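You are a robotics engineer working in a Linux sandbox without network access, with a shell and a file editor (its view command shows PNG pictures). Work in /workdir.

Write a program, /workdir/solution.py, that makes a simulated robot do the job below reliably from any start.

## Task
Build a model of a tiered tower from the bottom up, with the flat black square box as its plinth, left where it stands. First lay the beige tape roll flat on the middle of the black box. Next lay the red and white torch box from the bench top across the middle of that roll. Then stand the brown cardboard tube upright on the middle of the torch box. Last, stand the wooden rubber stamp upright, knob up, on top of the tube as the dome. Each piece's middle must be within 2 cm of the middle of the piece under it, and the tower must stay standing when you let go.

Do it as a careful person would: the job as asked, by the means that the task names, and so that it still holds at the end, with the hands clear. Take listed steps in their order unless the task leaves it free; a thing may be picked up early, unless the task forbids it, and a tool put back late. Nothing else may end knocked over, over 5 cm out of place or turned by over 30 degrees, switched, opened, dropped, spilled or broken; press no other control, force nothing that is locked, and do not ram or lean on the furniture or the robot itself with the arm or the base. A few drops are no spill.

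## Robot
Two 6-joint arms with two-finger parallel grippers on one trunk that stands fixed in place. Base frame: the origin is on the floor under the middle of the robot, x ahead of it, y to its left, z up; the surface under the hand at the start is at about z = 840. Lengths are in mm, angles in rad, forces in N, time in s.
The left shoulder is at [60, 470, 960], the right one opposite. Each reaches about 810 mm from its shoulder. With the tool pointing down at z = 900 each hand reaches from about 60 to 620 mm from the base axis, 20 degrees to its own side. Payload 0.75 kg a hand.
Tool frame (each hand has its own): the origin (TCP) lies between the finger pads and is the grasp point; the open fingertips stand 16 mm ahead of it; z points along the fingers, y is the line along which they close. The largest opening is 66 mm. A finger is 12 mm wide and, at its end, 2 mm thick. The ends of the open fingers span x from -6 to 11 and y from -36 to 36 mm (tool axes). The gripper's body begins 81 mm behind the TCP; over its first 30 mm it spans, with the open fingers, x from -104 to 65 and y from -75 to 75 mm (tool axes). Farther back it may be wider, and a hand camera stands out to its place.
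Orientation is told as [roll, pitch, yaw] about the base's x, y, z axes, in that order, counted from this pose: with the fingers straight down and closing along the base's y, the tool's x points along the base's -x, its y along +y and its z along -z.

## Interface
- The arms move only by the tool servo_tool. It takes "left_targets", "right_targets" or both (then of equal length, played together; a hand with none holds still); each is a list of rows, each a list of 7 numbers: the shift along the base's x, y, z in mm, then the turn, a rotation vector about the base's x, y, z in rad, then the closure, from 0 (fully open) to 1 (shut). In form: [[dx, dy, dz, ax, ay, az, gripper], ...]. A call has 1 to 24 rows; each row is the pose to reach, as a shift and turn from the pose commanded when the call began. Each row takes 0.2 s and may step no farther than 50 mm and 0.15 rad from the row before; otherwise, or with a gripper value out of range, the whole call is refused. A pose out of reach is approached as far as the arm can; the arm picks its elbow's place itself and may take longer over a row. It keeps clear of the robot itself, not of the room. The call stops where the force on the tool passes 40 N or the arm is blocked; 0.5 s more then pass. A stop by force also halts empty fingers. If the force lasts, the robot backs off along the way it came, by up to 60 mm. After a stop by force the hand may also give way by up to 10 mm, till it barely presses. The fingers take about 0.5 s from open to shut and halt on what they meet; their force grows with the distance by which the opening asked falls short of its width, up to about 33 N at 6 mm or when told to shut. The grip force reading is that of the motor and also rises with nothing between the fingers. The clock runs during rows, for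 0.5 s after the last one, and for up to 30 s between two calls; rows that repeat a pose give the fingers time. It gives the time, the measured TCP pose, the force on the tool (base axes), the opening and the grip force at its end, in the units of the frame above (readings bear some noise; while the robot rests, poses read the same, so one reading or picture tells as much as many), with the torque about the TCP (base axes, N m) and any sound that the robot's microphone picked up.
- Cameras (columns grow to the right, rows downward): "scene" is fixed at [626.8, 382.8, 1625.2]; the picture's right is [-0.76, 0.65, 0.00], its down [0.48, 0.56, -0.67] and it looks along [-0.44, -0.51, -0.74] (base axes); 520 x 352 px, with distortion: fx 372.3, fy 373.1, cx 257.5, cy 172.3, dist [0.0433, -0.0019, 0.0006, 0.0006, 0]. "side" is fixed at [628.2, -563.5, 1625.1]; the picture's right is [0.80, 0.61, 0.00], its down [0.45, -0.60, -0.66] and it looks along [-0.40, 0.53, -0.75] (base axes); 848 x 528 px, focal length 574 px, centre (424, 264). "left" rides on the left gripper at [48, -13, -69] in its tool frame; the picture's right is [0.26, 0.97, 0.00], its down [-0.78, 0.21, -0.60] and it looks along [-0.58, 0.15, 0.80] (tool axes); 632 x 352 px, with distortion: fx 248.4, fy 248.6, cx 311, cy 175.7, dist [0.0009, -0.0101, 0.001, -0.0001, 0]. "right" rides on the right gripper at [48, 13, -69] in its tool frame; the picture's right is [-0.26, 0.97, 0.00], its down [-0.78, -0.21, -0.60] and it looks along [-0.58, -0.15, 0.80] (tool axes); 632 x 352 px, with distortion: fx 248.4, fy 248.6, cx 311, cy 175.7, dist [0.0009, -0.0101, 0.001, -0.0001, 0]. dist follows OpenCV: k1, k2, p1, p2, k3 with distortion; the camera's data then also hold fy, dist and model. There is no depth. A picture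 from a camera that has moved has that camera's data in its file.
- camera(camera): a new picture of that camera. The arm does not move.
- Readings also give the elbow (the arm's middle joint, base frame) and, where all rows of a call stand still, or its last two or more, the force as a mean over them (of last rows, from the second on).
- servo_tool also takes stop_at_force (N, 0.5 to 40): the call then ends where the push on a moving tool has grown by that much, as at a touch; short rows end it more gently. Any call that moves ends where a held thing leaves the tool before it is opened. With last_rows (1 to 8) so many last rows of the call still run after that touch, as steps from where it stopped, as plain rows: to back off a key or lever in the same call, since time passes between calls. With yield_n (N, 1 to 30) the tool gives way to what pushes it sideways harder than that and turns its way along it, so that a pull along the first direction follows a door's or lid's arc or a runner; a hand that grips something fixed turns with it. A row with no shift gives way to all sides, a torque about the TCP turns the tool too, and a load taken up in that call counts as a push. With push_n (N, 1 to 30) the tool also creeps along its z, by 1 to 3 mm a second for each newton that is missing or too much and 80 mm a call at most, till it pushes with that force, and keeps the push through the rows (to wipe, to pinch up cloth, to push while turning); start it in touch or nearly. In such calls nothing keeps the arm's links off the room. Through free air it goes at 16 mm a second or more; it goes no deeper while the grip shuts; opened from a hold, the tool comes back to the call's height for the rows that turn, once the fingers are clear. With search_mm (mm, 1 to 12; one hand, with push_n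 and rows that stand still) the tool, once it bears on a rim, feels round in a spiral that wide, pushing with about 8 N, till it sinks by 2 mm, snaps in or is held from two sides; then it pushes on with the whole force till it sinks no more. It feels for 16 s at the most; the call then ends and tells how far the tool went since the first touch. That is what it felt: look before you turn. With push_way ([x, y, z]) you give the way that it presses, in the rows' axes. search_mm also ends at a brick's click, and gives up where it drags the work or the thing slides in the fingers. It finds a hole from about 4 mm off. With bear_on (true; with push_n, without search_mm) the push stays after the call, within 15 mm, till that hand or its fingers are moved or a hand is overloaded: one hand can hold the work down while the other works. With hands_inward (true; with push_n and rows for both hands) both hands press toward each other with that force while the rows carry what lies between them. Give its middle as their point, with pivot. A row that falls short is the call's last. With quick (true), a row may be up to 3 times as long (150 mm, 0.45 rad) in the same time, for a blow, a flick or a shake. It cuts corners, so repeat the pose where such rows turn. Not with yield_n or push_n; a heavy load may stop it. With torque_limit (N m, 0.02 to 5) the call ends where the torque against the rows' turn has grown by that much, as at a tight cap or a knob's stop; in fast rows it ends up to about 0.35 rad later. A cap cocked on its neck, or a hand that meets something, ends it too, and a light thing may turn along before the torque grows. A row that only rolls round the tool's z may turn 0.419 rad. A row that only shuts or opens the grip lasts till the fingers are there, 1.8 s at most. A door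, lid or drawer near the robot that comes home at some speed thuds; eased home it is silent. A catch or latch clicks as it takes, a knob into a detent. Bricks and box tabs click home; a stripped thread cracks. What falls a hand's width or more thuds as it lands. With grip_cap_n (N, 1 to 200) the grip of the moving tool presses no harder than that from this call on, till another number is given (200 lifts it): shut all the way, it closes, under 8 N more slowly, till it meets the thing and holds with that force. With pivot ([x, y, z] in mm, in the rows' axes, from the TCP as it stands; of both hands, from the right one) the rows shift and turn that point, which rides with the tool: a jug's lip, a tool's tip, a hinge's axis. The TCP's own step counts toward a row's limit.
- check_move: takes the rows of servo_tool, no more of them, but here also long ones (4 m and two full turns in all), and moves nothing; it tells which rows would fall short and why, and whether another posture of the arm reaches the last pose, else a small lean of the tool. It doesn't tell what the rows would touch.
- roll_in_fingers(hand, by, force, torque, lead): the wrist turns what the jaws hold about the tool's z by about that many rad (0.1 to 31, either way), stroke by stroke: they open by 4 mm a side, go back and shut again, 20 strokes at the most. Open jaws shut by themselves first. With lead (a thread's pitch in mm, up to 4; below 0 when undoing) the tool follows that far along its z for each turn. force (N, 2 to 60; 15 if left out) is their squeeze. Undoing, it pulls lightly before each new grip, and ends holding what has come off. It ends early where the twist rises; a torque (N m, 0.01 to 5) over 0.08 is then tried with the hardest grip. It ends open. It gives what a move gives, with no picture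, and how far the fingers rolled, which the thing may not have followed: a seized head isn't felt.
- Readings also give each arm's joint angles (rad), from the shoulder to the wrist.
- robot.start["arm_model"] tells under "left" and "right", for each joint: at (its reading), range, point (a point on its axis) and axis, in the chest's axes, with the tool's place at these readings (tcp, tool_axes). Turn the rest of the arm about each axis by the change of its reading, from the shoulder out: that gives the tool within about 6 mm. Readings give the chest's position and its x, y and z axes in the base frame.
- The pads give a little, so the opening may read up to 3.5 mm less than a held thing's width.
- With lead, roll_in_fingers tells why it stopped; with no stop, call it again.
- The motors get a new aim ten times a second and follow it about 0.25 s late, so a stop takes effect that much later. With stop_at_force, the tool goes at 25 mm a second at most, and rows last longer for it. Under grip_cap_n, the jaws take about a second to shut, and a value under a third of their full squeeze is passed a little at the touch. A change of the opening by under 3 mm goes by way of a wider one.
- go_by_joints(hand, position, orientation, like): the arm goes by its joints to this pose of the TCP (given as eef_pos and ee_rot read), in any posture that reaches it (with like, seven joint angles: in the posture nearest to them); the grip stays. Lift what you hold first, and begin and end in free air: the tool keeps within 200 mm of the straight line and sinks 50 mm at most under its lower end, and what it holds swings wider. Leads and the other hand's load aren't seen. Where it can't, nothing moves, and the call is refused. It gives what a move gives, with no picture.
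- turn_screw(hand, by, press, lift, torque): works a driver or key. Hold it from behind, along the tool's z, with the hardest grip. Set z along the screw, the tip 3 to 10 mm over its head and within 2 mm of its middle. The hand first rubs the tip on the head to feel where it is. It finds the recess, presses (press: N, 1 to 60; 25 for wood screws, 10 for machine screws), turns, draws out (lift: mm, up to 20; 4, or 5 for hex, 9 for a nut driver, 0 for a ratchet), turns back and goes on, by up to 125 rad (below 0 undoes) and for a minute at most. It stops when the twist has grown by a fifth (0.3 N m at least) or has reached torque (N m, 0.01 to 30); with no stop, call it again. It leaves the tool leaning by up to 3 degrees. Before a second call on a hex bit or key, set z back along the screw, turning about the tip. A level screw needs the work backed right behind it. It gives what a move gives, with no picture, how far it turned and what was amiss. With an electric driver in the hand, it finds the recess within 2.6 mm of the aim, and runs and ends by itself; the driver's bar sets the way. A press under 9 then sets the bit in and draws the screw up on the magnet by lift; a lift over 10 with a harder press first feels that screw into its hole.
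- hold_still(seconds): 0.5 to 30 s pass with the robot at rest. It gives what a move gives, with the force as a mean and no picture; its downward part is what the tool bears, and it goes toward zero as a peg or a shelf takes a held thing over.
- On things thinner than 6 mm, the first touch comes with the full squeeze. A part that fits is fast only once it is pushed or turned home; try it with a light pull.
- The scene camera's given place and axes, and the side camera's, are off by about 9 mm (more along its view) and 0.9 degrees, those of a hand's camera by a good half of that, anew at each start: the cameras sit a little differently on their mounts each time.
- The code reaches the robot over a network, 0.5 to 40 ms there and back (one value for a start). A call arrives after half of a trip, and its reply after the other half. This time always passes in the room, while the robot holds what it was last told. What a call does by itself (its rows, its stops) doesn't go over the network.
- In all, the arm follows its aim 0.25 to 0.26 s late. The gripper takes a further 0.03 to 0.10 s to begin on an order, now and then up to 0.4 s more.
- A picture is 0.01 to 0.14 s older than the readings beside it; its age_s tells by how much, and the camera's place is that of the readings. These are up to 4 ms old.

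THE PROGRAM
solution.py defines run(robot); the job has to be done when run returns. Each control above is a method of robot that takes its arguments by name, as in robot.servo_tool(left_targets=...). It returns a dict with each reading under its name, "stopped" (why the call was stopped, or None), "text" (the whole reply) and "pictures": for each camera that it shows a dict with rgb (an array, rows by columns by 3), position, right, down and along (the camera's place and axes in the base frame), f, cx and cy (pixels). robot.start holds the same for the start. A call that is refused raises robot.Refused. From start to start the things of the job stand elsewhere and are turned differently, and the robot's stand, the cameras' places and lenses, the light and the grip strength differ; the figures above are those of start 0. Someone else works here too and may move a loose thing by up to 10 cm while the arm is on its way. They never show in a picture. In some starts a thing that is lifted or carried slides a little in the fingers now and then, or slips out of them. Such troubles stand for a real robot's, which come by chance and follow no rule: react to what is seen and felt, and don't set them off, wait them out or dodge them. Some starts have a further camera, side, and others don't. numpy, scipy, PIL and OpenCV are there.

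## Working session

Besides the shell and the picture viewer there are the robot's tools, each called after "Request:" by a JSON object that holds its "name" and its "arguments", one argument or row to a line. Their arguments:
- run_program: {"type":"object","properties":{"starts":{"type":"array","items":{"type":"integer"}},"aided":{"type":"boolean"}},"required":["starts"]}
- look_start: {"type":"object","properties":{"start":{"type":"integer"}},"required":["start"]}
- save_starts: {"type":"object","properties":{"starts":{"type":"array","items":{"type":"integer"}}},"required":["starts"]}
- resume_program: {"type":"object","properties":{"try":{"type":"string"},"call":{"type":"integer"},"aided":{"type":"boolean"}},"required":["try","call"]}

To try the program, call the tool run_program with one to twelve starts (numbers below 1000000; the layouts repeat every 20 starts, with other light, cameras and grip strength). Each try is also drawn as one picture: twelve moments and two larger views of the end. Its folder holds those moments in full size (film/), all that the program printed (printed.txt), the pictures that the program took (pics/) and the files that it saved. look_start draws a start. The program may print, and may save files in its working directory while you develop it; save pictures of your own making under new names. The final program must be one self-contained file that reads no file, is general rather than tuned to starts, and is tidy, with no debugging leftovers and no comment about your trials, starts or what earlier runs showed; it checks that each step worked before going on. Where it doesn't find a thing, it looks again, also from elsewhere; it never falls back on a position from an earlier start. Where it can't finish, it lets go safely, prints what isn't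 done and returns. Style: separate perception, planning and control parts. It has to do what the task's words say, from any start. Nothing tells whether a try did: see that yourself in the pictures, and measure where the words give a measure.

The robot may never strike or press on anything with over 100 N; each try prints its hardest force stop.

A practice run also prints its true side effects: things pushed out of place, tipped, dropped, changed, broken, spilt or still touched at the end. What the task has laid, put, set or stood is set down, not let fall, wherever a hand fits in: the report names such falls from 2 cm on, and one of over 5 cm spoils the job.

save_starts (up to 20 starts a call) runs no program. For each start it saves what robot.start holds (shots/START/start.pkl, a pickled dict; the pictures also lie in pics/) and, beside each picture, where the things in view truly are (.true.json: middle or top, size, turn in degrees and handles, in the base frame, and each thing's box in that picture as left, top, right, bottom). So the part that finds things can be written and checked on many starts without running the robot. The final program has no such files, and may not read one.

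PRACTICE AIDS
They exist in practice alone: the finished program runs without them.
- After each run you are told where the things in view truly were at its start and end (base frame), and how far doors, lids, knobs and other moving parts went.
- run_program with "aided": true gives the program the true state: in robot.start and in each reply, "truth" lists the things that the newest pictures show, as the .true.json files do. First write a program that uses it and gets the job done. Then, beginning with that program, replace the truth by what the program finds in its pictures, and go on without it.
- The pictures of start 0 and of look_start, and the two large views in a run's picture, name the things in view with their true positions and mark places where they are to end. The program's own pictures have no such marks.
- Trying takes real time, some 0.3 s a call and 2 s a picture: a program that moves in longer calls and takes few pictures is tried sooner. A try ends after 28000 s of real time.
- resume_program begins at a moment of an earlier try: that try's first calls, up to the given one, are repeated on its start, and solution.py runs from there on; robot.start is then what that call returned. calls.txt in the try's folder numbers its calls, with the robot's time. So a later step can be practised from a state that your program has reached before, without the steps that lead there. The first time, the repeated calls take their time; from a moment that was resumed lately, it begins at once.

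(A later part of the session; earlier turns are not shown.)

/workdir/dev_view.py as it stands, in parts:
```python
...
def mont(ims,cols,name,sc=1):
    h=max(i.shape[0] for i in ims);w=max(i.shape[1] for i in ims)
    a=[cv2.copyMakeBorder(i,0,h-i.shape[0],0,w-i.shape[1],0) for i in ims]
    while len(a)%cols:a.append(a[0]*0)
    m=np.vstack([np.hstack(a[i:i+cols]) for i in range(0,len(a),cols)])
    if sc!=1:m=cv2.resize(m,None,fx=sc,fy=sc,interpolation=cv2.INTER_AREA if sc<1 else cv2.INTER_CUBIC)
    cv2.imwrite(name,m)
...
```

```bash
cd /workdir && cat src/40_planning.py src/50_control.py src/60_job.py src/dev_wrap.py
```

```text
# ======================================================================================
# Planning
# ======================================================================================

def other_hand(hand):
    return HANDS[1 - HANDS.index(hand)]


def backed(tool, distance):
    """The tool drawn back along its fingers."""
    return shifted(tool, -distance * tool[:3, 2])


def heading_of(tool):
    """Where a tool that closes level leans to."""
    return np.arctan2(-tool[0, 1], tool[1, 1])


@dataclass
class Transfer:
    """A way to move a piece."""
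    piece: Piece
    hand: str
    grip: np.ndarray        # the tool in the piece's frame
    upside_down: bool       # the piece's frame is to be turned over first
    release: np.ndarray     # the tool as it lets go


class Obstacles:
    """What a hand has to keep clear of: the bench, some pieces and the other arm."""
    ARM_MARGIN = 25

    def __init__(self, belief, hand, pieces, other_postures=None):
        self.belief, self.hand = belief, hand
        self.things = np.vstack([np.zeros((0, 3))] + [apply(belief.pose(piece), piece.skin)
                                                      for piece in pieces])
        other = other_hand(hand)
        if other_postures is None:
            other_postures = [belief.readings[other].joints]
        self.arm = np.vstack([np.zeros((0, 3))] + [
            apply(pose, part.skin) for joints in other_postures
            for part, pose in self._parts(other, joints, FULL_OPENING)])

    def _parts(self, hand, joints, opening):
        tool = self.belief.tool(hand, joints=joints)
        return [(CAMERA_HOUSING, tool), (LINK, self.belief.arms[hand].links(joints)[1]),
                *[(part, tool @ place) for part, place in hand_parts(opening)]]

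    def clearance(self, joints, opening, load=None):
        """The room left round the hand, the forearm and the held piece."""
        parts = self._parts(self.hand, joints, opening)
        tool = parts[0][1]
        room = min(apply(pose, part.vertices)[:, 2].min() for part, pose in parts) - BENCH_Z
        if load:
            carried = tool @ self.belief.values[load]
            room = min(room, apply(carried, load.skin)[:, 2].min() - BENCH_Z)
        for points, margin in ((self.things, 0), (self.arm, self.ARM_MARGIN)):
            for part, pose in parts:
                local = apply(inv(pose), points)
                room = min(room, part.distance(local).min(initial=np.inf) - margin)
            if load:
                room = min(room, load.distance(carried, points).min(initial=np.inf) - margin)
        return room


class Planner:
    """Chooses grips, viewpoints and routes from the current belief."""
    APPROACH = 80           # mm that the tool comes and goes along its fingers
    HOVER = 35              # mm over its place at which a piece is first lined up
    ROUTE_ROOM = 40

    def __init__(self, perception):
        self.perception = perception

    @property
    def belief(self):
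        return self.perception.belief

    def obstacles(self, hand, but=(), other_postures=None):
        pieces = [piece for piece in self.belief.pieces()
                  if piece not in but and self.belief.holder.get(piece) != hand]
        return Obstacles(self.belief, hand, pieces, other_postures)

    def joints(self, hand, tool):
        joints = self.belief.joints_for(hand, tool)
        if joints is None:
            raise Trouble(f"the {hand} hand cannot reach {tool[:3, 3].round()}")
        return joints

    def _strain(self, hand, *tools):
        """How awkward the worst of these poses is: near full stretch or a straight wrist."""
        arm, worst = self.belief.arms[hand], 0.0
        for tool in tools:
            joints, slack = self.belief.joints_for(hand, tool), arm.slack(tool)
            if joints is None or slack < 10 or joints[arm.WRIST_BEND] < 0.2:
                return np.inf
            worst = max(worst, (max(0, 45 - slack) / 20) ** 2
                        + (max(0, 0.5 - joints[arm.WRIST_BEND]) / 0.2) ** 2
                        + (joints[3] / 1.6) ** 2 + (joints[5] / 2.0) ** 2)
        return worst

    def _crowding(self, obstacles, opening, tools, least=5, ample=30):
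        room = min(obstacles.clearance(self.joints(obstacles.hand, tool), opening) for tool in tools)
        return np.inf if room < least else 4 * (max(0, ample - room) / (ample - least)) ** 2

    @staticmethod
    def _cheapest(options, extra_cost):
        """The (cost, option) that is least once the dearer to reckon extra cost is added."""
        best = np.inf, None
        for cost, option in sorted(options, key=lambda entry: entry[0]):
            if cost >= best[0]:
                break
            cost += extra_cost(option)
            if cost < best[0]:
                best = cost, option
        return best

    # ---- grips

    def transfer(self, piece, place):
        """The best way to stand the piece with its foot at that place, or None."""
        hold, pose = piece.hold, self.belief.pose(piece)
        ends = {False: pose}
        if piece.reversible and lean_of(pose) > 1:
            ends[True] = piece.upside_down(pose)
        around = {hand: self.obstacles(hand, [piece], []) for hand in HANDS}
        options = []
        for hand, side, tilt in itertools.product(HANDS, (-1, 1) if hold.radius else (0,),
                                                  np.radians(range(-100, 101, 5))):
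            rotation = facing(0, tilt)
            grip = frame(rotation, (0, side * hold.radius, hold.height)) @ frame(position=-PAD)
            cost = ((abs(tilt) - hold.tilt) / 0.3) ** 2 + 6 * (tilt < 0)
            picks = []
            for (upside_down, end), step in itertools.product(ends.items(), range(hold.headings)):
                turned_grip = frame(turn(UP * 2 * np.pi * step / hold.headings)) @ grip
                tool = end @ turned_grip
                if abs(tool[2, 1]) < 0.2 and tool[2, 2] < -0.15:
                    picks.append((self._pick_cost(hand, tool), turned_grip, upside_down))
            picks = [pick for pick in picks if pick[0] < np.inf]
            if picks and self._fits(piece, grip):
                placing, release = self._release(piece, grip, place, around[hand])
                options += [(cost + picking + placing, Transfer(piece, hand, *way, release))
                            for picking, *way in picks]

        def crowding(plan):
            tool = ends[plan.upside_down] @ plan.grip
            tools = [backed(tool, back) for back in (0, self.APPROACH / 2, self.APPROACH)]
            return self._crowding(around[plan.hand], hold.opening, tools, least=2)

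        return self._cheapest(options, crowding)[1]

    def _pick_cost(self, hand, tool):
        """A hand that comes straight from its shoulder keeps off whatever lies beyond the piece."""
        strain = self._strain(hand, tool, backed(tool, self.APPROACH), shifted(tool, UP * self.HOVER))
        outward = self.belief.arms[hand].heading(tool[:3, 3])
        astray = norm(tool[:2, 2]) - tool[:2, 2] @ [np.cos(outward), np.sin(outward)]
        return strain + 6 * astray

    @staticmethod
    def _fits(piece, grip):
        """Whether the open hand can come to the grip without touching the piece."""
        return all(part.distance(apply(inv(backed(grip, back) @ place), piece.skin)).min() > 3
                   for part, place in hand_parts(piece.hold.opening) + [(CAMERA_HOUSING, np.eye(4))]
                   for back in (0, 15, 30))

    def _release(self, piece, grip, place, obstacles):
        """The (cost, tool pose) at which a piece in that grip is best stood at the place."""
        hand, options = obstacles.hand, []
        outward = self.belief.arms[hand].heading(place) - heading_of(grip)
        for swing in np.radians(range(-180, 180, 12)):
            tool = frame(turn(UP * (outward + swing)), place) @ grip
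            options.append((self._strain(hand, tool, shifted(tool, UP * self.HOVER),
                                         backed(tool, self.APPROACH)), tool))
        return self._cheapest(options, lambda tool: self._crowding(
            obstacles, piece.hold.opening, [tool, backed(tool, self.APPROACH / 2)]))

    def release(self, piece, place):
        """The tool pose that stands a held piece at the place, as it now lies in the fingers."""
        hand = self.belief.holder[piece]
        _, tool = self._release(piece, inv(self.belief.values[piece]), place, self.obstacles(hand))
        if tool is None:
            raise Trouble(f"the {piece.name} cannot be set down in this grip")
        return tool

    def upright(self, piece, place):
        """The nearest tool pose at which a held piece is upright with its foot at the place."""
        return levelled(self.belief.pose(piece), place) @ inv(self.belief.values[piece])

    # ---- viewpoints

    def rest(self, hand):
        """A pose high on the hand's own side."""
        shoulder = self.belief.arms[hand].shoulder
        heading = -np.sign(shoulder[1]) * 0.45
        return frame(facing(heading, 0.25),
                     shoulder + [300 * np.cos(heading), 300 * np.sin(heading), 220])

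    def viewpoint(self, hand, target, distance, elevation, lowest, other_postures=None):
        """The (cost, tool pose) from which the hand's camera has the target in its middle."""
        mount = self.belief.values["camera", hand]
        obstacles = self.obstacles(hand, other_postures=other_postures)
        outward, options = self.belief.arms[hand].heading(target), []
        for swing, rise, stretch in itertools.product(np.radians(range(-45, 46, 15)),
                                                      np.radians(range(-10, 41, 10)),
                                                      (0.85, 1, 1.2, 1.45, 1.8)):
            tilt = np.pi / 2 - np.arccos(mount[2, 2]) - elevation - rise
            rotation = facing(outward + swing, tilt)
            tool = frame(rotation, target - rotation @ apply(mount, UP * distance * stretch))
            if tool[2, 3] >= lowest:
                options.append((self._strain(hand, tool) + (swing / 0.5) ** 2 + (rise / 0.25) ** 2
                                + (np.log(stretch) / 0.2) ** 2, tool))
        return self._cheapest(options, lambda tool: self._crowding(
            obstacles, FULL_OPENING, [tool], least=25, ample=60))

    # ---- routes

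    def line(self, hand, tool):
        """Postures along the straight way to a pose."""
        start = self.belief.tool(hand)
        step = step_between(start, tool)
        count = int(norm(step[:3]) / 15) + 1
        return [self.joints(hand, nudged(start, step * (i + 1) / count)) for i in range(count)]

    def route(self, hand, tool):
        """The postures to pass through on a clear way to a pose."""
        belief, obstacles = self.belief, self.obstacles(hand)
        load = next((piece for piece, holder in belief.holder.items() if holder == hand), None)
        start, end = belief.readings[hand].joints, self.joints(hand, tool)
        opening = belief.readings[hand].opening
        ends = [(belief.tool(hand, joints=joints)[:3, 3], obstacles.clearance(joints, opening, load))
                for joints in (start, end)]

        @functools.cache
        def shortfall(first, last):
            """How much nearer to something a leg comes than it needs to."""
            worst, count = 0.0, int(abs(np.subtract(last, first)).max() / 0.05) + 2
            for joints in np.linspace(first, last, count)[1:]:
                here = belief.tool(hand, joints=joints)[:3, 3]
                wanted = min(self.ROUTE_ROOM,
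                             *[room - 4 + 0.25 * norm(here - point) for point, room in ends])
                worst = max(worst, wanted - obstacles.clearance(joints, opening, load))
            return worst

        options = []
        for first, middle, last in itertools.product(self._aloft(hand, belief.tool(hand)),
                                                     ([], [self.joints(hand, self.rest(hand))]),
                                                     self._aloft(hand, tool)):
            postures = np.array([start, *first, *middle, *last, end])
            length = norm(np.diff(postures, axis=0) * [1, 1, 1, 0.3, 0.3, 0.2], axis=1).sum()
            options.append((length + 0.1 * len(postures), postures))
        cost, postures = self._cheapest(options, lambda way: max(
            shortfall(tuple(first), tuple(last)) for first, last in zip(way, way[1:])) / 2)
        if cost > 18:
            raise Trouble(f"there is no clear way for the {hand} hand")
        return list(postures[1:])

    def _aloft(self, hand, tool):
        """Ways to go higher than a pose: none, and postures above it and nearer to the shoulder."""
        inward = unit((self.belief.arms[hand].shoulder - tool[:3, 3]) * [1, 1, 0])
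        postures = [self.belief.joints_for(hand, shifted(tool, rise * (UP + draw * inward)))
                    for rise, draw in ((50, 0), (110, 0), (70, 1), (170, 0.4), (260, 0.4))]
        return [[]] + [[joints] for joints in postures if joints is not None]


# ======================================================================================
# Control
# ======================================================================================

class Control:
    """Moves the arms to postures and works the fingers.

    Friction lets each joint stand anywhere within some play of its aim. A joint that is to
    turn back has that play taken up first, so that the tool keeps to its way.
    """
    PLAY = np.array([3, 22, 10, 4, 6, 3]) / 1000
    PLAY_TAKEN = 0.85
    NOT_WORTH_A_REVERSAL = np.array([0.7, 1.5, 1.5, 3, 3, 4]) / 1000
    ROWS_A_CALL = 24
    BRISK, CAREFUL, GENTLE = 30, 12, 3      # mm a row

    def __init__(self, robot, perception):
        self.robot, self.perception = robot, perception
        self.play = {hand: np.zeros(6) for hand in HANDS}
        self.closure = {hand: 1 - self.reading(hand).opening / FULL_OPENING for hand in HANDS}

    def reading(self, hand):
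        return self.perception.belief.readings[hand]

    def _read(self, reply):
        belief = self.perception.belief
        belief.read({hand: Reading.of(reply, hand, belief.arms[hand]) for hand in HANDS})

    def _send(self, hand, rows):
        try:
            reply = self.robot.servo_tool(**{hand + "_targets": np.round(rows, 5).tolist()})
        except self.robot.Refused as refusal:
            raise Trouble(f"a move of the {hand} hand was refused: {refusal}") from None
        self._read(reply)
        if reply["stopped"]:
            self.play[hand] = np.zeros(6)
            raise Trouble(f"the {hand} hand was stopped: {reply['stopped']}")

    def pause(self, seconds=0.5):
        self._read(self.robot.hold_still(seconds=seconds))

    def picture(self, camera):
        return Picture(camera, self.robot.camera(camera=camera)["pictures"][camera])

    def move(self, hand, postures, pace):
        """Goes through the postures in one smooth stroke."""
        arm, start = self.perception.belief.arms[hand], self.reading(hand).joints
        path = np.array([start, *postures])
        change = path[-1] - start
        held_back = (abs(path - start).max(0) < self.NOT_WORTH_A_REVERSAL) & (change * self.play[hand] <= 0)
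        path[:, held_back] = start[held_back]
        path, play, aims = self._paced(arm, path, pace), self.play[hand], []
        for here, there in zip(path, path[1:]):
            ahead = np.sign(there - here) * self.PLAY
            turning = (ahead != 0) & (ahead * play <= 0)
            play = np.where(turning, play + self.PLAY_TAKEN * (ahead - play), play)
            if not aims and turning.any():
                aims.append(here + play)
            aims.append(there + play)
        poses = self._in_rows([arm.pose(aim) for aim in [start + self.play[hand], *aims]])
        for first in range(0, len(poses) - 1, self.ROWS_A_CALL):
            self._send(hand, [[*step_between(poses[first], pose), np.clip(self.closure[hand], 0, 1)]
                              for pose in poses[first + 1:first + 1 + self.ROWS_A_CALL]])
        arrived = self.reading(hand).joints
        last_way = np.sign(path[-1] - path[-2])
        followed = (arrived - start) * last_way > 0.003
        self.play[hand] = np.where(followed, last_way * self.PLAY,
                                   np.clip(aims[-1] - arrived, -self.PLAY, self.PLAY))

    @staticmethod
    def _paced(arm, path, pace):
        """One posture a row, at up to that pace, starting and ending slowly."""
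        steps = np.array([step_between(arm.pose(a), arm.pose(b)) for a, b in zip(path, path[1:])])
        lengths = np.maximum(norm(steps[:, :3], axis=1), 300 * abs(np.diff(path, axis=0)).max(1))
        marks = np.r_[0, np.cumsum(lengths + 1e-6)]
        speeds = np.ones(int(marks[-1] / pace) + 2)
        speeds[[0, -1]] = 0.5
        places = marks[-1] * np.r_[0, np.cumsum(speeds)] / speeds.sum()
        return np.transpose([np.interp(places, marks, joint) for joint in path.T])

    @staticmethod
    def _in_rows(poses):
        """The poses, with more put in wherever a step would be too long for a row."""
        rows = poses[:1]
        for start, end in zip(poses, poses[1:]):
            step = step_between(start, end)
            count = int(max(norm(step[:3]) / 48, norm(step[3:]) / 0.14)) + 1
            rows += [nudged(start, step * (i + 1) / count) for i in range(count)]
        return rows

    def fingers(self, hand, *openings):
        """Aims the fingers at each of these openings in turn."""
        closures = [1 - min(opening, FULL_OPENING) / FULL_OPENING for opening in openings]
        self.closure[hand] = closures[-1]
        self._send(hand, [[0] * 6 + [closure] for closure in closures])


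# ======================================================================================
# The job
# ======================================================================================

class Job:
    """Takes stock, moves the next piece, checks it, and goes on until the tower stands."""
    MOST_STEPS = 16
    CENTRED = 12            # mm that a piece may be off the middle of the one under it
    PRESS = 1.0             # mm that a piece is lowered beyond its support

    def __init__(self, robot):
        start = robot.start
        chest = frame_of_axes(start["chest axes"], start["chest position"])
        arms = {hand: Kinematics(start["arm_model"][hand], chest) for hand in HANDS}
        self.fixed_cameras = [camera for camera in start["pictures"] if camera not in HANDS]
        self.first_pictures = {camera: Picture(camera, start["pictures"][camera])
                               for camera in [*self.fixed_cameras, *HANDS]}
        readings = {hand: Reading.of(start, hand, arms[hand]) for hand in HANDS}
        self.perception = Perception(arms, readings, self.first_pictures)
        self.planner = Planner(self.perception)
        self.control = Control(robot, self.perception)
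        self.homes = {}     # where each piece was taken from the bench

    @property
    def belief(self):
        return self.perception.belief

    def run(self):
        for picture in self.first_pictures.values():
            self.seek(self.perception.absorb(picture), toppled=False)
        for _ in range(self.MOST_STEPS):
            try:
                self.find_all()
                piece = self.first_amiss()
                if piece is None:
                    break
                self.build(piece)
            except Trouble as trouble:
                print("Trouble:", trouble)
        for hand in HANDS:
            self.travel(hand, self.planner.rest(hand))
        self.look(*self.fixed_cameras, *HANDS)
        print("amiss:", self.first_amiss())

    # ---- looking

    def look(self, *cameras):
        self.control.pause()
        pictures = [self.control.picture(camera) for camera in cameras]
        return functools.reduce(Sighting.__add__, map(self.perception.absorb, pictures))

    def seek(self, sighting, toppled):
        for picture, piece in itertools.product(sighting.pictures, TOWER):
            if piece not in self.belief.known:
                self.perception.find(picture, piece, toppled)

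    def find_all(self):
        if len(self.belief.known) < len(TOWER):
            raise Trouble("missing")

    def place_on(self, support):
        return support.top(self.belief.pose(support))

    def first_amiss(self):
        for support, piece in zip(TOWER, TOWER[1:]):
            pose = self.belief.pose(piece)
            offset = pose[:3, 3] - self.place_on(support)
            if norm(offset[:2]) > self.CENTRED or abs(offset[2]) > 6 or lean_of(pose) > 0.1:
                return piece
        return None

    # ---- moving

    def travel(self, hand, tool):
        for posture in self.planner.route(hand, tool):
            self.control.move(hand, [posture], Control.BRISK)

    def glide(self, hand, tool, pace=Control.CAREFUL):
        self.control.move(hand, self.planner.line(hand, tool), pace)

    def settle(self, hand, tool, within):
        for _ in range(4):
            error = step_between(self.belief.tool(hand), tool)
            if norm(error[:3]) < within and norm(error[3:]) < 0.012:
                break
            self.glide(hand, tool, Control.CAREFUL if norm(error[:3]) > 12 else Control.GENTLE)

    # ---- one piece

    def build(self, piece):
        support = TOWER[TOWER.index(piece) - 1]
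        plan = self.planner.transfer(piece, self.place_on(support))
        if plan is None:
            raise Trouble(f"no grip for the {piece.name}")
        self.post_watcher(plan, support)
        self.pick(plan)
        self.place(plan, support)

    def post_watcher(self, plan, support):
        watcher, grip = other_hand(plan.hand), self.belief.pose(plan.piece) @ plan.grip
        postures = [self.planner.joints(plan.hand, tool) for tool in (
            grip, plan.release, shifted(plan.release, UP * Planner.HOVER))]
        postures.append(self.control.reading(plan.hand).joints)
        _, tool = self.planner.viewpoint(watcher, self.place_on(support), 250, 0.45, 990, postures)
        self.travel(watcher, self.planner.rest(watcher) if tool is None else tool)
        self.look(watcher)

    def pick(self, plan):
        hand, piece = plan.hand, plan.piece
        _, tool = self.planner.viewpoint(hand, piece.middle(self.belief.pose(piece)), 270, 0.75, 990)
        self.travel(hand, tool)
        self.look(hand)
        self.travel(hand, backed(self.belief.pose(piece) @ plan.grip, Planner.APPROACH))
        self.look(hand)
        if piece.hold.opening < FULL_OPENING:
            self.control.fingers(hand, piece.hold.opening)
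        self.settle(hand, backed(self.belief.pose(piece) @ plan.grip, 35), 3)
        self.look(hand)
        self.settle(hand, self.belief.pose(piece) @ plan.grip, 2)
        self.look(hand)
        self.settle(hand, self.belief.pose(piece) @ plan.grip, 2)
        self.control.fingers(hand, piece.hold.width + 5, piece.hold.width - 2, 0)
        self.belief.hand_over(piece, hand)
        self.belief.doubt(piece, (1.5, 2.5, 1.5, 0.03, 0.03, 0.04))
        self.glide(hand, shifted(self.belief.tool(hand), UP * 40))
        self.look(hand)

    def place(self, plan, support):
        hand, piece, watcher = plan.hand, plan.piece, other_hand(plan.hand)
        release = self.planner.release(piece, self.place_on(support))
        self.travel(hand, shifted(release, UP * Planner.HOVER))
        for height in (20, 6):
            self.belief.doubt(piece, (1.5, 0.5, 1.5, 0.015, 0.03, 0.015))
            self.look(watcher, hand)
            self.settle(hand, self.planner.upright(piece, self.place_on(support) + UP * height), 1.5)
        self.belief.doubt(piece, (0.7, 0.3, 0.7, 0.005, 0.01, 0.005))
        self.look(watcher, hand)
        self.glide(hand, self.planner.upright(piece, self.place_on(support) - UP * self.PRESS), Control.GENTLE)
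        self.look(watcher)
        width = self.control.reading(hand).opening
        self.control.fingers(hand, width - 1, width + 4, width + 10, piece.hold.opening)
        pose = self.belief.pose(piece)
        place = np.r_[pose[:2, 3], self.place_on(support)[2]]
        self.belief.put(piece, levelled(pose, place), (3, 3, 0.7, 0.01, 0.01, 0.05))
        self.glide(hand, backed(self.belief.tool(hand), Planner.APPROACH))
        self.control.fingers(hand, FULL_OPENING)
        self.look(watcher, hand)


def run(robot):
    Job(robot).run()


# ---------------------------------------------------------------- development logging
import pickle, time, traceback
np.set_printoptions(precision=1, suppress=True, linewidth=200)
_TN = {'flat dark box': PLINTH, 'beige tape roll': ROLL, 'torch box': TORCH, 'empty label core': TUBE, 'rubber stamp': STAMP}
_S = dict(t=0, truth=None, n=0, log=[], calls=0)


class _Spy:
    def __init__(s, robot):
        s.r, s.start, s.Refused = robot, robot.start, robot.Refused
        _S['log'].append(('start', None, {k: v for k, v in robot.start.items() if k != 'pictures'}))

    def __getattr__(s, name):
        def call(**kw):
            r = getattr(s.r, name)(**kw)
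            _S['calls'] += 1
            _S['t'] = r.get('t', _S['t'])
            if r.get('truth'): _S['truth'] = r['truth']
            _S['log'].append((name, kw, {k: v for k, v in r.items() if k != 'pictures'}))
            _S['last'] = r if 't' in r else _S.get('last')
            return r
        return call


def _say(*a): print(f"[{_S['t']:6.1f} #{_S['calls']}]", *a)


def _overlay(belief, pic, name):
    im = np.ascontiguousarray(pic.rgb[:, :, ::-1].astype(np.uint8)); v = View(belief, pic)
    for b in belief.pieces() + ([pic.camera] if pic.camera in HANDS else []):
        X, t = v.outline(b, 4); s = v.visible(X, b)
        if not s.any(): continue
        u, n, d = v.normals(X[s], t[s]); w = pic.nearest_edges(u, n, np.hypot(.8, np.minimum(.35 * pic.focal[0] / d, 1.5)))[1]
        for q, ww in zip(u, w):
            x, y = np.rint(q).astype(int); im[max(y - 1, 0):y + 1, max(x - 1, 0):x + 1] = (0, 255, 0) if ww > .5 else (0, 0, 255)
    cv2.putText(im, name, (5, 20), 0, .6, (0, 255, 255), 2)
    cv2.imwrite(f'ov_{name}.jpg', im, [cv2.IMWRITE_JPEG_QUALITY, 92])


def _wrap(cls, name, after=None, before=None):
    f = getattr(cls, name)
    def g(self, *a, **k):
        b = before(self, *a, **k) if before else None
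        r = f(self, *a, **k)
        if after: after(self, r, b, *a, **k)
        return r
    setattr(cls, name, g)


def _absorbed(per, r, before, pic):
    b = per.belief; _S['n'] += 1; name = f"{_S['n']:03d}_{pic.camera}"
    pickle.dump((before, pic.camera, pic.rgb.astype(np.uint8), pic.focal, pic.centre, pic.distortion, pic.pose, per.bench_colours, _S['truth']), open(f'st_{name}.pkl', 'wb'))
    _overlay(b, pic, name)
    tr = {_TN[t['name']]: t for t in _S['truth'] or [] if t['name'] in _TN}
    err = {p: p.middle(b.pose(p)) - tr[p]['centre'] for p in b.pieces() if p in tr}
    ref = err.get(PLINTH, 0)
    text = ' '.join(f"{p.name[:4]}{e - (0 if p is PLINTH else ref)}" for p, e in err.items())
    for p in b.holder:
        text += f" lean {np.degrees(lean_of(b.pose(p))):.1f}" + (f"/{tr[p]['tilt']}" if p in tr else '') + f" inhand{b.values[p][:3, 3]}"
    _say(name, 'ok:' + ','.join(p.name[:4] for p in TOWER if p in r.confirmed), 'MISSED:' * bool(r.missed) + ','.join(p.name[:4] for p in r.missed), text)


def _snapshot(per, pic):
    b = per.belief; nm = lambda k: k.name if isinstance(k, Piece) else k
    return dict(values={nm(k): v for k, v in b.values.items()}, cov=b.covariance.copy(), known=[p.name for p in b.known], loose=[p.name for p in b.loose],
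                holder={p.name: h for p, h in b.holder.items()}, readings={h: (r.joints, r.opening) for h, r in b.readings.items()})


def _moved(c, r, b, hand, postures, pace):
    arm = c.perception.belief.arms[hand]; q = c.reading(hand).joints
    e = step_between(arm.pose(postures[-1]), arm.pose(q)); d = step_between(arm.pose(b), arm.pose(postures[-1]))
    _say(f"  move {hand} by {d[:3]} err {e[:3]} {np.degrees(norm(e[3:])):.1f}deg dq {((postures[-1] - b) * 1000).round()} eq {((q - postures[-1]) * 1000).round()} F {_S['last'][hand + '_contact_force']} op {c.reading(hand).opening}")


def _planned(pl, r, b, piece, place):
    if r is None: return _say('no plan', piece.name)
    tool = pl.belief.pose(piece) @ r.grip
    _say(f"PLAN {piece.name} {r.hand} tilt {np.degrees(np.arccos(-r.grip[2, 2])):.0f} head {np.degrees(heading_of(tool)):.0f} -> {np.degrees(heading_of(r.release)):.0f} flip {r.upside_down}",
         pl.belief.joints_for(r.hand, tool), pl.belief.joints_for(r.hand, r.release), f"cpu {time.process_time() - b:.1f}")


_wrap(Perception, 'absorb', _absorbed, _snapshot)
_wrap(Perception, 'find', lambda per, r, b, pic, piece, *a, **k: _say('find', piece.name, pic.camera, r, per.belief.pose(piece)[:3, 3] if r else '', f"lean {np.degrees(lean_of(per.belief.pose(piece))):.0f}" if r else ''))
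_wrap(Control, 'move', _moved, lambda c, hand, *a: c.reading(hand).joints)
_wrap(Control, 'fingers', lambda c, r, b, hand, *o: _say('  fingers', hand, np.round(o), '->', c.reading(hand).opening, _S['last'][hand + '_grasp_force']))
_wrap(Planner, 'transfer', _planned, lambda *a: time.process_time())
_run = run


def run(robot):
    try:
        _run(_Spy(robot))
    except Exception:
        traceback.print_exc(file=__import__('sys').stdout)
    _say('END cpu', time.process_time())
    pickle.dump(_S['log'], open('log.pkl', 'wb'))
```

```bash
cd /workdir && sed -n 296,332p src/30_perception.py; cat dev_lib.py dev_view.py | head -120
```

```text
        self.eye = self.camera[:3, 3]
        self.poses = {body: belief.pose(body, values) for body in [*belief.pieces(), *HANDS]}
        self.screens = [(piece, solid, inv(self.poses[piece]), -0.2)
                        for piece in belief.pieces() for solid in piece.solids]
        for hand, reading in belief.readings.items():
            own = hand == picture.camera
            for part, place in hand_parts(reading.opening)[:4 if own else None]:
                self.screens.append((hand, part, inv(self.poses[hand] @ place), 1.2 if own else 3))
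            for link in [] if own else belief.arms[hand].links(reading.joints):
                self.screens.append((hand, LINK, inv(link), 3))

    def visible(self, points, body, inside=False):
        """Which points on (or inside) a body nothing hides."""
        seen = self.picture.shows(*self.picture.project(self.camera, points))
        for owner, solid, into, margin in self.screens:
            if owner == body and (inside or body in HANDS) or not seen.any():
                continue
            seen[seen] = ~solid.hides(apply(into, self.eye), apply(into, points[seen]),
                                      -0.8 if owner == body else margin)
        return seen

    def outline(self, body, gap, pose=None):
        """Points about gap px apart on the edges of a piece or of the fingers, with tangents."""
        pose = self.poses[body] if pose is None else pose
        eye = apply(inv(pose), self.eye)
        if body in HANDS:
            half = np.array([0, self.belief.readings[body].opening / 2, 0])
            edges = [along_line((start + half) * [1, side, 1], (end + half) * [1, side, 1], 2)
                     for start, end in np.array(FINGER_EDGES) for side in (-1, 1)]
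        else:
            spacing = gap * max(70, norm(eye - UP * body.height / 2)) / self.picture.focal[0]
            edges = [solid.outline(eye, spacing) for solid in body.solids]
        points, tangents = stacked(edges)
        return apply(pose, points), tangents @ pose[:3, :3].T

    def normals(self, points, tangents):
        """The pixels of edge points, the edges' normals there and the depths."""
import glob,pickle,json,time,sys
for _f in sorted(glob.glob('/workdir/src/[1-6]*.py')): exec(compile(open(_f).read(),_f,'exec'))
from dev_view import mont,pics
np.set_printoptions(precision=2,suppress=True,linewidth=200)
TN={'flat dark box':PLINTH,'beige tape roll':ROLL,'torch box':TORCH,'empty label core':TUBE,'rubber stamp':STAMP}
def setup(st):
    chest=frame_of_axes(st['chest axes'],st['chest position'])
    arms={h:Kinematics(st['arm_model'][h],chest) for h in HANDS}
    P={c:Picture(c,d) for c,d in st['pictures'].items()}
    return arms,P,Perception(arms,{h:Reading.of(st,h,arms[h]) for h in HANDS},P)
def overlay(belief,pic,sc=1,hands=False):
    im=cv2.resize(pic.rgb[:,:,::-1].astype(np.uint8),None,fx=sc,fy=sc,interpolation=cv2.INTER_CUBIC);v=View(belief,pic)
    for b in belief.pieces()+([pic.camera] if pic.camera in HANDS else []):
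        X,t=v.outline(b,4);s=v.visible(X,b)
        if not s.any():continue
        u,n,d=v.normals(X[s],t[s]);w=pic.nearest_edges(u,n,np.hypot(.8,np.minimum(.35*pic.focal[0]/d,1.5)))[1]
        for q,ww in zip(u,w):
            x,y=np.rint((q+.5)*sc-.5).astype(int);im[max(y-1,0):y+1,max(x-1,0):x+1]=(0,255,0) if ww>.5 else (0,0,255)
    if hands:
        g=np.mgrid[4:pic.size[0]-4:4,4:pic.size[1]-4:4].reshape(2,-1).T;X=apply(v.camera,np.c_[(g-pic.centre)/pic.focal,np.ones(len(g))]*1500)
        v.screens=[s for s in v.screens if s[0] in HANDS]
        for x,y in g[~v.visible(X,None)]: im[int(y*sc),int(x*sc)]=(255,255,0)
    return im
def shot_truth(s):
    tr={}
    for f in glob.glob(f'/workdir/shots/{s}/pics/*.true.json'):
        for t in json.load(open(f))['things']:
            if t['name'] in TN: tr[TN[t['name']]]=t
    return tr
import pickle,cv2,numpy as np,sys
def pics(run):
    L=pickle.load(open(f'runs/{run}/log.pkl','rb')); out=[]; last=L[0][1]
    for n,r in L:
        if 'left_eef_pos' in r: last=r
        for c,p in r['pictures'].items(): out.append((c,p,last,r.get('truth'),n))
    return out
def proj(p,X):
    R=np.array([p['right'],p['down'],p['along']]);Y=(np.asarray(X)-p['position'])@R.T
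    z=np.maximum(Y[:,2],1);x=Y[:,0]/z;y=Y[:,1]/z
    return np.c_[p['f']*x+p['cx'],p['f']*y+p['cy']]
def mont(ims,cols,name,sc=1):
    h=max(i.shape[0] for i in ims);w=max(i.shape[1] for i in ims)
    a=[cv2.copyMakeBorder(i,0,h-i.shape[0],0,w-i.shape[1],0) for i in ims]
    while len(a)%cols:a.append(a[0]*0)
    m=np.vstack([np.hstack(a[i:i+cols]) for i in range(0,len(a),cols)])
    if sc!=1:m=cv2.resize(m,None,fx=sc,fy=sc,interpolation=cv2.INTER_AREA if sc<1 else cv2.INTER_CUBIC)
    cv2.imwrite(name,m)
if __name__=='__main__':
    P=pics(sys.argv[1]);ims=[]
    for i,(c,p,st,tr,n) in enumerate(P):
        if c!=sys.argv[2]:continue
        im=p['rgb'][:,:,::-1].copy()
        for t in tr:
            if t['name']=='flat dark box':
                a=np.radians(t['yaw']);R=np.array([[np.cos(a),-np.sin(a),0],[np.sin(a),np.cos(a),0],[0,0,1]])
                X=(np.array([[1,1,1],[1,-1,1],[-1,-1,1],[-1,1,1]])*t['size']/2)@R.T+t['centre']
                cv2.polylines(im,[proj(p,X).astype(np.int32)],True,(0,255,0),1)
        cv2.putText(im,str(i),(5,20),0,.7,(0,255,255),2);ims.append(im)
    mont(ims[1:],3,'v/a.png',.8)
```

```bash
cd /workdir && cut -c1-220 runs/006_start0/printed.txt | head -70; ls runs/006_start0 | head -30
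```

```text
[   0.0 #0] 001_scene ok:  
[   0.0 #0] find black box scene True [385.8 -18.6 840. ] lean 0
[   0.0 #0] find tape roll scene True [356.6 186.8 840. ] lean 0
[   0.0 #0] find torch box scene True [ 311.2 -344.3  840. ] lean 0
[   0.0 #0] find cardboard tube scene True [470.7 150.2 840. ] lean 0
[   0.0 #0] find rubber stamp scene True [ 521.8 -240.3  840. ] lean 0
[   0.0 #0] 002_side ok:blac,tape,torc,card,rubb  
[   0.0 #0] 003_left ok:blac,tape,card  
[   0.0 #0] 004_right ok:blac,tape,torc,rubb  
[   0.0 #0] PLAN tape roll left tilt 20 head -34 -> -44 flip False [ 0.7  0.2  2.1 -0.   0.5  0.1] [ 0.9  0.6  1.1 -0.   1.   0.2] cpu 6.9
[  20.5 #1]   move right by [ -77.2    3.3 -128.1] err [-1.4 -1.8  3.1] 0.7deg dq [ 273. -452.  981. -183. -999. -623.] eq [ -6.  -9.  -5.  19.  15. -24.] F [6.7, 11.9, 4.7] op 66.0
[  21.6 #3] 005_right ok:blac,tape,torc,card,rubb  blac[-1.   3.4 -0.5] tape[-1.1 -0.6  0.9] torc[ 0.2 -1.6  0.5] card[-0.7  0.   0.3] rubb[ 1.5 -0.7  0.7]
[  26.0 #4]   move left by [-16.9 150.  -94.2] err [-1.9  1.9  3.8] 1.3deg dq [-195. -532. 1016.   16. -544. -931.] eq [-13.  -8.  -4.  23.  17. -14.] F [8.6, -12.4, 4.6] op 65.9
[  27.0 #6] 006_left ok:blac,tape,card,rubb  blac[-2.7  4.6 -0.4] tape[-1.5 -0.4  0.7] torc[ 1.  -1.8  0.4] card[-0.9  0.4  0.2] rubb[3.5 0.4 0.6]
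[  30.7 #7]   move left by [107.4  -1.5 -55.6] err [-1.1  0.2 -3.4] 0.7deg dq [-174.  105.  130.  -69. -582.   -0.] eq [ 3.  5.  4. -4. -2. -5.] F [1.1, -0.4, 6.8] op 65.9
[  31.7 #9] 007_left ok:blac,tape,card  blac[-2.3  4.3 -0.3] tape[-1.4 -0.2  0.5] torc[ 0.8 -1.8  0.4] card[-0.7  0.6  0.1] rubb[3.4 0.4 0.5]
[  33.2 #10]   fingers left [40] -> 40.0 0.0
[  34.9 #11]   move left by [ 13.6 -10.3 -39.1] err [0.1 1.6 0.6] 0.5deg dq [  -0.  113.   10.   -9. -126.   31.] eq [ -0.  -3.   2. -10.   2.  14.] F [1.2, -0.2, 7.4] op 40.0
[  35.9 #13] 008_left ok:card MISSED:tape blac[-2.3  4.3 -0.3] tape[-80.3 -39.2   0.5] torc[ 0.7 -1.8  0.4] card[-0.7  0.5  0.1] rubb[3.3 0.3 0.5]
[  38.9 #14]   move left by [  9.9  -8.7 -32.4] err [ 7.1 -6.4 26.9] 3.9deg dq [ -2.  98.  -3.   4. -99.  -7.] eq [ -2. -50. -18.  15.   0. -24.] F [-16.3, 11.4, 26.0] op 40.0
Trouble: the left hand was stopped: stopped in row 4 (left hand): the force on the tool passed its limit at 41 N (the readings are from after the stop); the commanded pose is now the measured one
[  40.2 #15] PLAN tape roll left tilt 20 head -33 -> -44 flip False [ 0.7  0.2  2.1 -0.1  0.5  0.1] [ 0.9  0.6  1.1 -0.1  1.   0.2] cpu 5.6
[  47.2 #16]   move right by [ 4.2  3.6 -3.9] err [ 0.9  2.4 -6.4] 1.5deg dq [  2.  21.  -2. -22. -19.  18.] eq [-1. 29. -9.  4.  6.  4.] F [-4.6, -11.9, -4.1] op 66.0
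[  48.2 #18] 009_right ok:blac,torc,card,rubb MISSED:tape blac[-2.5  4.4 -0.3] tape[-99.3 -24.1   0.6] torc[ 0.8 -1.9  0.5] card[1.  2.  0.1] rubb[ 3.  -0.7  0.3]
[  53.2 #19]   move left by [-138.1   23.5  100.7] err [ 1.3 -0.3  0.9] 0.4deg dq [ 200. -264. -126.   45.  809.    7.] eq [-3. -1. -2.  0. -3.  1.] F [2.2, -0.3, -9.0] op 40.0
[  54.2 #21] 010_left ok:blac,card MISSED:tape blac[-2.6  4.4 -0.3] tape[-99.4 -24.1   0.6] torc[ 0.9 -1.9  0.5] card[0.4 1.4 0.2] rubb[ 3.  -0.7  0.3]
[  57.5 #22]   move left by [105.4  -0.3 -54.4] err [-0.2 -0.1 -3.8] 0.8deg dq [-187.  102.  129.  -50. -570.    9.] eq [ 4. 11. -3. -9.  5.  9.] F [1.3, -2.4, 7.0] op 40.0
[  58.5 #24] 011_left ok:card MISSED:tape blac[-2.5  4.3 -0.3] tape[-99.3 -24.1   0.6] torc[ 0.8 -1.9  0.5] card[0.3 1.3 0.2] rubb[ 2.9 -0.7  0.3]
[  60.8 #25]   fingers left [40] -> 40.0 0.0
[  62.3 #26]   move left by [ 13.   -9.3 -38.4] err [ 0.  -0.  -0.4] 0.2deg dq [  -5.  104.   21.    2. -138.   -2.] eq [ 0.  2. -1. -1.  1. -2.] F [0.7, -2.9, 6.7] op 40.0
[  63.3 #28] 012_left ok:card MISSED:tape blac[-2.5  4.3 -0.3] tape[-99.3 -24.1   0.6] torc[ 0.7 -1.9  0.5] card[0.3 1.3 0.2] rubb[ 2.9 -0.7  0.3]
[  65.8 #29]   move left by [ 10.4  -6.8 -31.8] err [-2.1  0.6 -0. ] 0.2deg dq [ -3.  95.  -1.  -5. -98.   7.] eq [ 2. -6.  9. -1. -5.  1.] F [2.1, -1.2, 6.6] op 40.0
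[  67.0 #30]   move left by [ 2.2 -0.5 -0. ] err [-2.3  1.3 -2.7] 0.3deg dq [-2.  6. -9.  1.  5. -1.] eq [ 1.  0.  9. -2. -4.  6.] F [-9.0, 6.1, 1.9] op 40.0
[  68.1 #31]   move left by [ 2.3 -1.3  2.7] err [ 1.2  1.  -0.5] 0.4deg dq [-1. -0. -9.  2.  4. -6.] eq [-4.  3. -3. -1.  4.  3.] F [-10.6, 8.7, 0.4] op 40.0
[  69.1 #33] 013_left ok:card MISSED:tape blac[-2.5  4.3 -0.3] tape[-99.2 -24.1   0.6] torc[ 0.7 -1.9  0.5] card[0.2 1.3 0.2] rubb[ 2.9 -0.7  0.3]
[  71.7 #34]   fingers left [20 13  0] -> 0.0 25.3
[  73.5 #35]   move left by [-0.1  0.  40.1] err [-0.4  0.3 -0. ] 0.2deg dq [ -0. -75. -56.  10. 131. -13.] eq [-0. -2.  4.  1. -4.  1.] F [-0.8, -0.4, -10.8] op 0.0
[  74.5 #37] 014_left ok: MISSED:tape blac[-2.5  4.3 -0.3] tape[-99.4 -24.2  41.1] torc[ 0.7 -1.9  0.5] card[0.2 1.3 0.2] rubb[ 2.9 -0.7  0.3] lean 0.2/0 inhand[ 15.  -47.6  32.4]
[  77.6 #38]   move left by [ -0.4   0.1 110.2] err [ 0.7 -0.4 -1.2] 0.3deg dq [  -0. -121. -242.   14.  362.  -22.] eq [ 1.  4. -1. -5. -2.  7.] F [1.6, -0.9, -9.2] op 0.0
[  80.3 #39]   move left by [  41.6 -218.9  -65.7] err [-2.  -1.4 -6.6] 1.0deg dq [ 221.  697. -821.   70.  126. -194.] eq [-0. 11.  1. 13.  0. -9.] F [-16.7, 22.3, -6.2] op 0.0
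[  81.3 #42] 015_right ok:blac,torc,rubb MISSED:tape blac[-2.6  4.4 -0.4] tape[ -68.7 -231.3   79.6] torc[ 0.8 -2.1  0.6] card[0.2 1.3 0.2] rubb[ 2.5 -0.9  0.3] lean 1.0/0 inhand[ 15.  -47.6  32.4]
[  81.3 #42] 016_left ok:blac MISSED:tape blac[-2.7  4.4 -0.4] tape[ -68.9 -231.9   79.7] torc[ 0.8 -2.1  0.6] card[0.2 1.3 0.2] rubb[ 2.5 -0.9  0.3] lean 1.0/0 inhand[ 15.1 -47.5  32.4]
[  84.6 #43]   move left by [ 2.8  2.8 -8.9] err [ 2.9  0.9 -1.1] 0.6deg dq [ -2.  -7.  45. -13. -47.  -4.] eq [ -1.   8. -11. -11.   6.   6.] F [15.7, -20.7, 4.2] op 0.0
[  86.0 #44]   move left by [-2.9 -0.9  1.1] err [-1.2 -1.2 -4.8] 0.3deg dq [ 1. -8. 11. 11. -6. -6.] eq [  2.   4.   9.   4. -11.  -2.] F [20.0, -24.4, 2.1] op 0.0
[  87.3 #45]   move left by [1.2 1.1 4.8] err [-1.4  0.5  0.1] 0.3deg dq [-2. -4. -9. -4. 11.  2.] eq [ 1. -3.  4.  2.  3. -3.] F [0.7, -1.1, -8.3] op 0.0
[  88.3 #48] 017_right ok:blac,torc,rubb MISSED:tape blac[-2.7  4.5 -0.4] tape[ -66.8 -228.1   70.6] torc[ 0.9 -2.3  0.6] card[0.2 1.3 0.2] rubb[ 2.3 -1.   0.3] lean 0.2/0 inhand[ 15.1 -47.5  32.4]
[  88.3 #48] 018_left ok:blac MISSED:tape blac[-2.7  4.5 -0.4] tape[ -67.  -228.4   70.7] torc[ 0.9 -2.3  0.6] card[0.2 1.3 0.2] rubb[ 2.4 -1.   0.3] lean 0.2/0 inhand[ 15.1 -47.5  32.4]
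[  91.3 #49]   move left by [  1.   -0.6 -14.6] err [0.3 1.5 1.8] 0.3deg dq [  0.   9.  33.  -1. -45.  -2.] eq [-2. -9. 12. -0. -8. -2.] F [4.5, -7.4, 6.0] op 0.0
[  92.7 #50]   move left by [-0.4 -1.6 -1.7] err [-0.1  0.1  3.9] 0.3deg dq [  2.   9. -12.   0.   8.   2.] eq [ 2. -2. -9. -7. 12.  3.] F [-15.2, 19.6, -3.0] op 0.0
[  94.0 #51]   move left by [ 0.1 -0.1 -3.9] err [ 0.6  0.  -1.7] 0.2deg dq [ -2.   2.   9.   7. -12.  -3.] eq [ -1.  -1.   8.   2. -11.  -4.] F [-1.9, 1.6, 3.9] op 0.0
[  95.3 #52]   move left by [-0.6 -0.   1.7] err [-1.6 -1.2  0.2] 0.5deg dq [ 1.  1. -8. -2. 11.  4.] eq [ 2.  2. -5.  4.  7. -6.] F [-16.6, 20.3, -4.3] op 0.0
[  96.4 #55] 019_right ok:blac,torc,rubb MISSED:tape blac[-2.8  4.5 -0.4] tape[ -67.7 -230.1   56.6] torc[ 0.9 -2.4  0.7] card[0.2 1.3 0.2] rubb[ 2.2 -1.2  0.3] lean 0.1/0 inhand[ 15.1 -47.5  32.4]
[  96.4 #55] 020_left ok:blac MISSED:tape blac[-2.8  4.6 -0.4] tape[ -67.6 -230.    56.6] torc[ 0.9 -2.4  0.7] card[0.2 1.3 0.2] rubb[ 2.2 -1.2  0.3] lean 0.1/0 inhand[ 15.1 -47.5  32.4]
[  99.5 #56]   move left by [ 1.7  1.  -7.6] err [ 0.8  1.2 -1.9] 0.3deg dq [ -3.   5.  18.  -0. -23.  -4.] eq [-2.  1.  5. -2. -3.  4.] F [3.7, -6.5, 5.4] op 0.0
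[ 100.5 #58] 021_right ok:blac,torc,rubb MISSED:tape blac[-2.8  4.6 -0.4] tape[ -65.2 -227.7   45.3] torc[ 0.9 -2.5  0.7] card[0.2 1.3 0.2] rubb[ 2.1 -1.3  0.3] lean 0.1/0 inhand[ 15.1 -47.5  32.4]
Trouble: a move of the left hand was refused: 1.01515 is not a number from 0 to 1
[ 100.5 #58] PLAN torch box right tilt 15 head 90 -> 53 flip False [ 0.3 -0.   2.3  0.3  0.8 -1.5] [ 0.9  0.6  1.  -0.1  1.3 -0. ] cpu 6.4
[ 111.4 #59]   move left by [-219.6  152.2  131.5] err [ 3.6 -1.7 15.7] 1.1deg dq [ 274. -999.  962. -141.  -89.  345.] eq [ -0.  -2. -46. -13.  35.  -3.] F [6.8, -12.5, 5.8] op 40.1
[ 112.4 #61] 022_left ok:blac,card MISSED:tape blac[-2.8  4.3 -0.4] tape[-278.9  -79.5  189.5] torc[ 1.  -2.5  0.7] card[0.1 1.3 0.2] rubb[ 2.1 -1.2  0.3] lean 8.4/0 inhand[ 15.  -47.5  32.5]
[ 116.4 #62]   move right by [  -2.3 -188.3    3. ] err [-2.1 -4.2  4.1] 0.8deg dq [-509. -211.   76.  114.  577.  -89.] eq [-13. -27.   3.   2.  10. -14.] F [9.3, 9.3, 2.5] op 66.0
[ 117.4 #64] 023_right ok:blac,torc,rubb  blac[-2.6  4.9 -0.4] tape[-279.4  -79.1  188.9] torc[ 1.  -2.5  0.7] card[0.1 1.3 0.3] rubb[ 2.1 -1.2  0.3] lean 8.4/0 inhand[ 15.  -47.5  32.5]
[ 122.6 #65]   move right by [104.3   5.5 -60.7] err [ 0.9  0.5 -2. ] 0.8deg dq [ -378.   373.   -76.   279.  -323. -1632.] eq [-4. 14. -6.  8.  6. -6.] F [-12.7, -2.0, -1.3] op 66.0
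[ 123.6 #67] 024_right ok:blac,torc,card  blac[-2.3  5.3 -0.5] tape[-279.8  -78.9  189. ] torc[ 1.1 -2.5  0.8] card[2.2 7.9 0.8] rubb[ 2.3 -1.1  0.4] lean 8.4/0 inhand[ 15.  -47.5  32.6]
[ 127.0 #68]   move right by [ -1.5  13.  -40.1] err [-1.8 -0.5 -0.6] 0.5deg dq [  50.   69.   79.   15. -165.   -2.] eq [-3. -0.  3.  5.  5. -4.] F [3.1, -1.1, 8.1] op 66.0
[ 128.0 #70] 025_right ok:blac,torc  blac[-2.2  5.5 -0.5] tape[-279.9  -78.8  189.2] torc[ 1.1 -2.6  0.8] card[2.4 8.6 0.8] rubb[ 2.3 -1.2  0.5] lean 8.4/0 inhand[ 15.  -47.5  32.6]
[ 130.1 #71]   move right by [  1.9  10.8 -32.2] err [-1.1 -0.7  1.5] 0.2deg dq [  35.   83.   38.   26. -131.  -13.] eq [ 1. -8.  2. -6.  4.  4.] F [3.1, -0.6, 7.5] op 66.0
[ 131.2 #72]   move right by [ 0.9  0.7 -1.7] err [ 0.9 -0.2 -0.4] 0.3deg dq [-1.  8. -2.  6. -4. -4.] eq [ 1.  1. -0. -4. -5.  5.] F [-11.2, -4.3, 2.5] op 66.0
[ 132.2 #74] 026_right ok:blac,torc  blac[-2.2  5.7 -0.6] tape[-279.9  -78.8  189.6] torc[ 1.1 -2.6  1. ] card[2.5 8.5 0.9] rubb[ 2.3 -1.2  0.5] lean 8.6/0 inhand[ 15.  -47.5  32.6]
[ 133.8 #75]   move right by [-1.6  0.3  1.1] err [1.2 0.3 2. ] 0.2deg dq [-0. -4.  1.  4.  8. -4.] eq [-3. -1. -7.  3.  9. -3.] F [0.2, -0.6, -10.9] op 66.0
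[ 135.0 #76]   move right by [-1.3 -0.3 -2. ] err [2.1 0.8 2.2] 0.9deg dq [ 3.  1.  7. -3. -9.  3.] eq [ 1. -6. -2. -0. -4. -8.] F [13.7, 4.5, -2.5] op 66.0
calls.txt
film
film.png
log.pkl
ov_001_scene.jpg
ov_002_side.jpg
ov_003_left.jpg
ov_004_right.jpg
ov_005_right.jpg
ov_006_left.jpg
ov_007_left.jpg
ov_008_left.jpg
ov_009_right.jpg
ov_010_left.jpg
ov_011_left.jpg
ov_012_left.jpg
ov_013_left.jpg
ov_014_left.jpg
ov_015_right.jpg
ov_016_left.jpg
ov_017_right.jpg
ov_018_left.jpg
ov_019_right.jpg
ov_020_left.jpg
ov_021_right.jpg
ov_022_left.jpg
ov_023_right.jpg
ov_024_right.jpg
ov_025_right.jpg
ov_026_right.jpg
```

```bash
cd /workdir && python -c "
import cv2
from dev_view import mont
mont([cv2.imread(f'runs/006_start0/ov_{n}.jpg') for n in ['006_left','007_left','008_left','009_right']],2,'v/a.png')"
```

```text
(no output)
```

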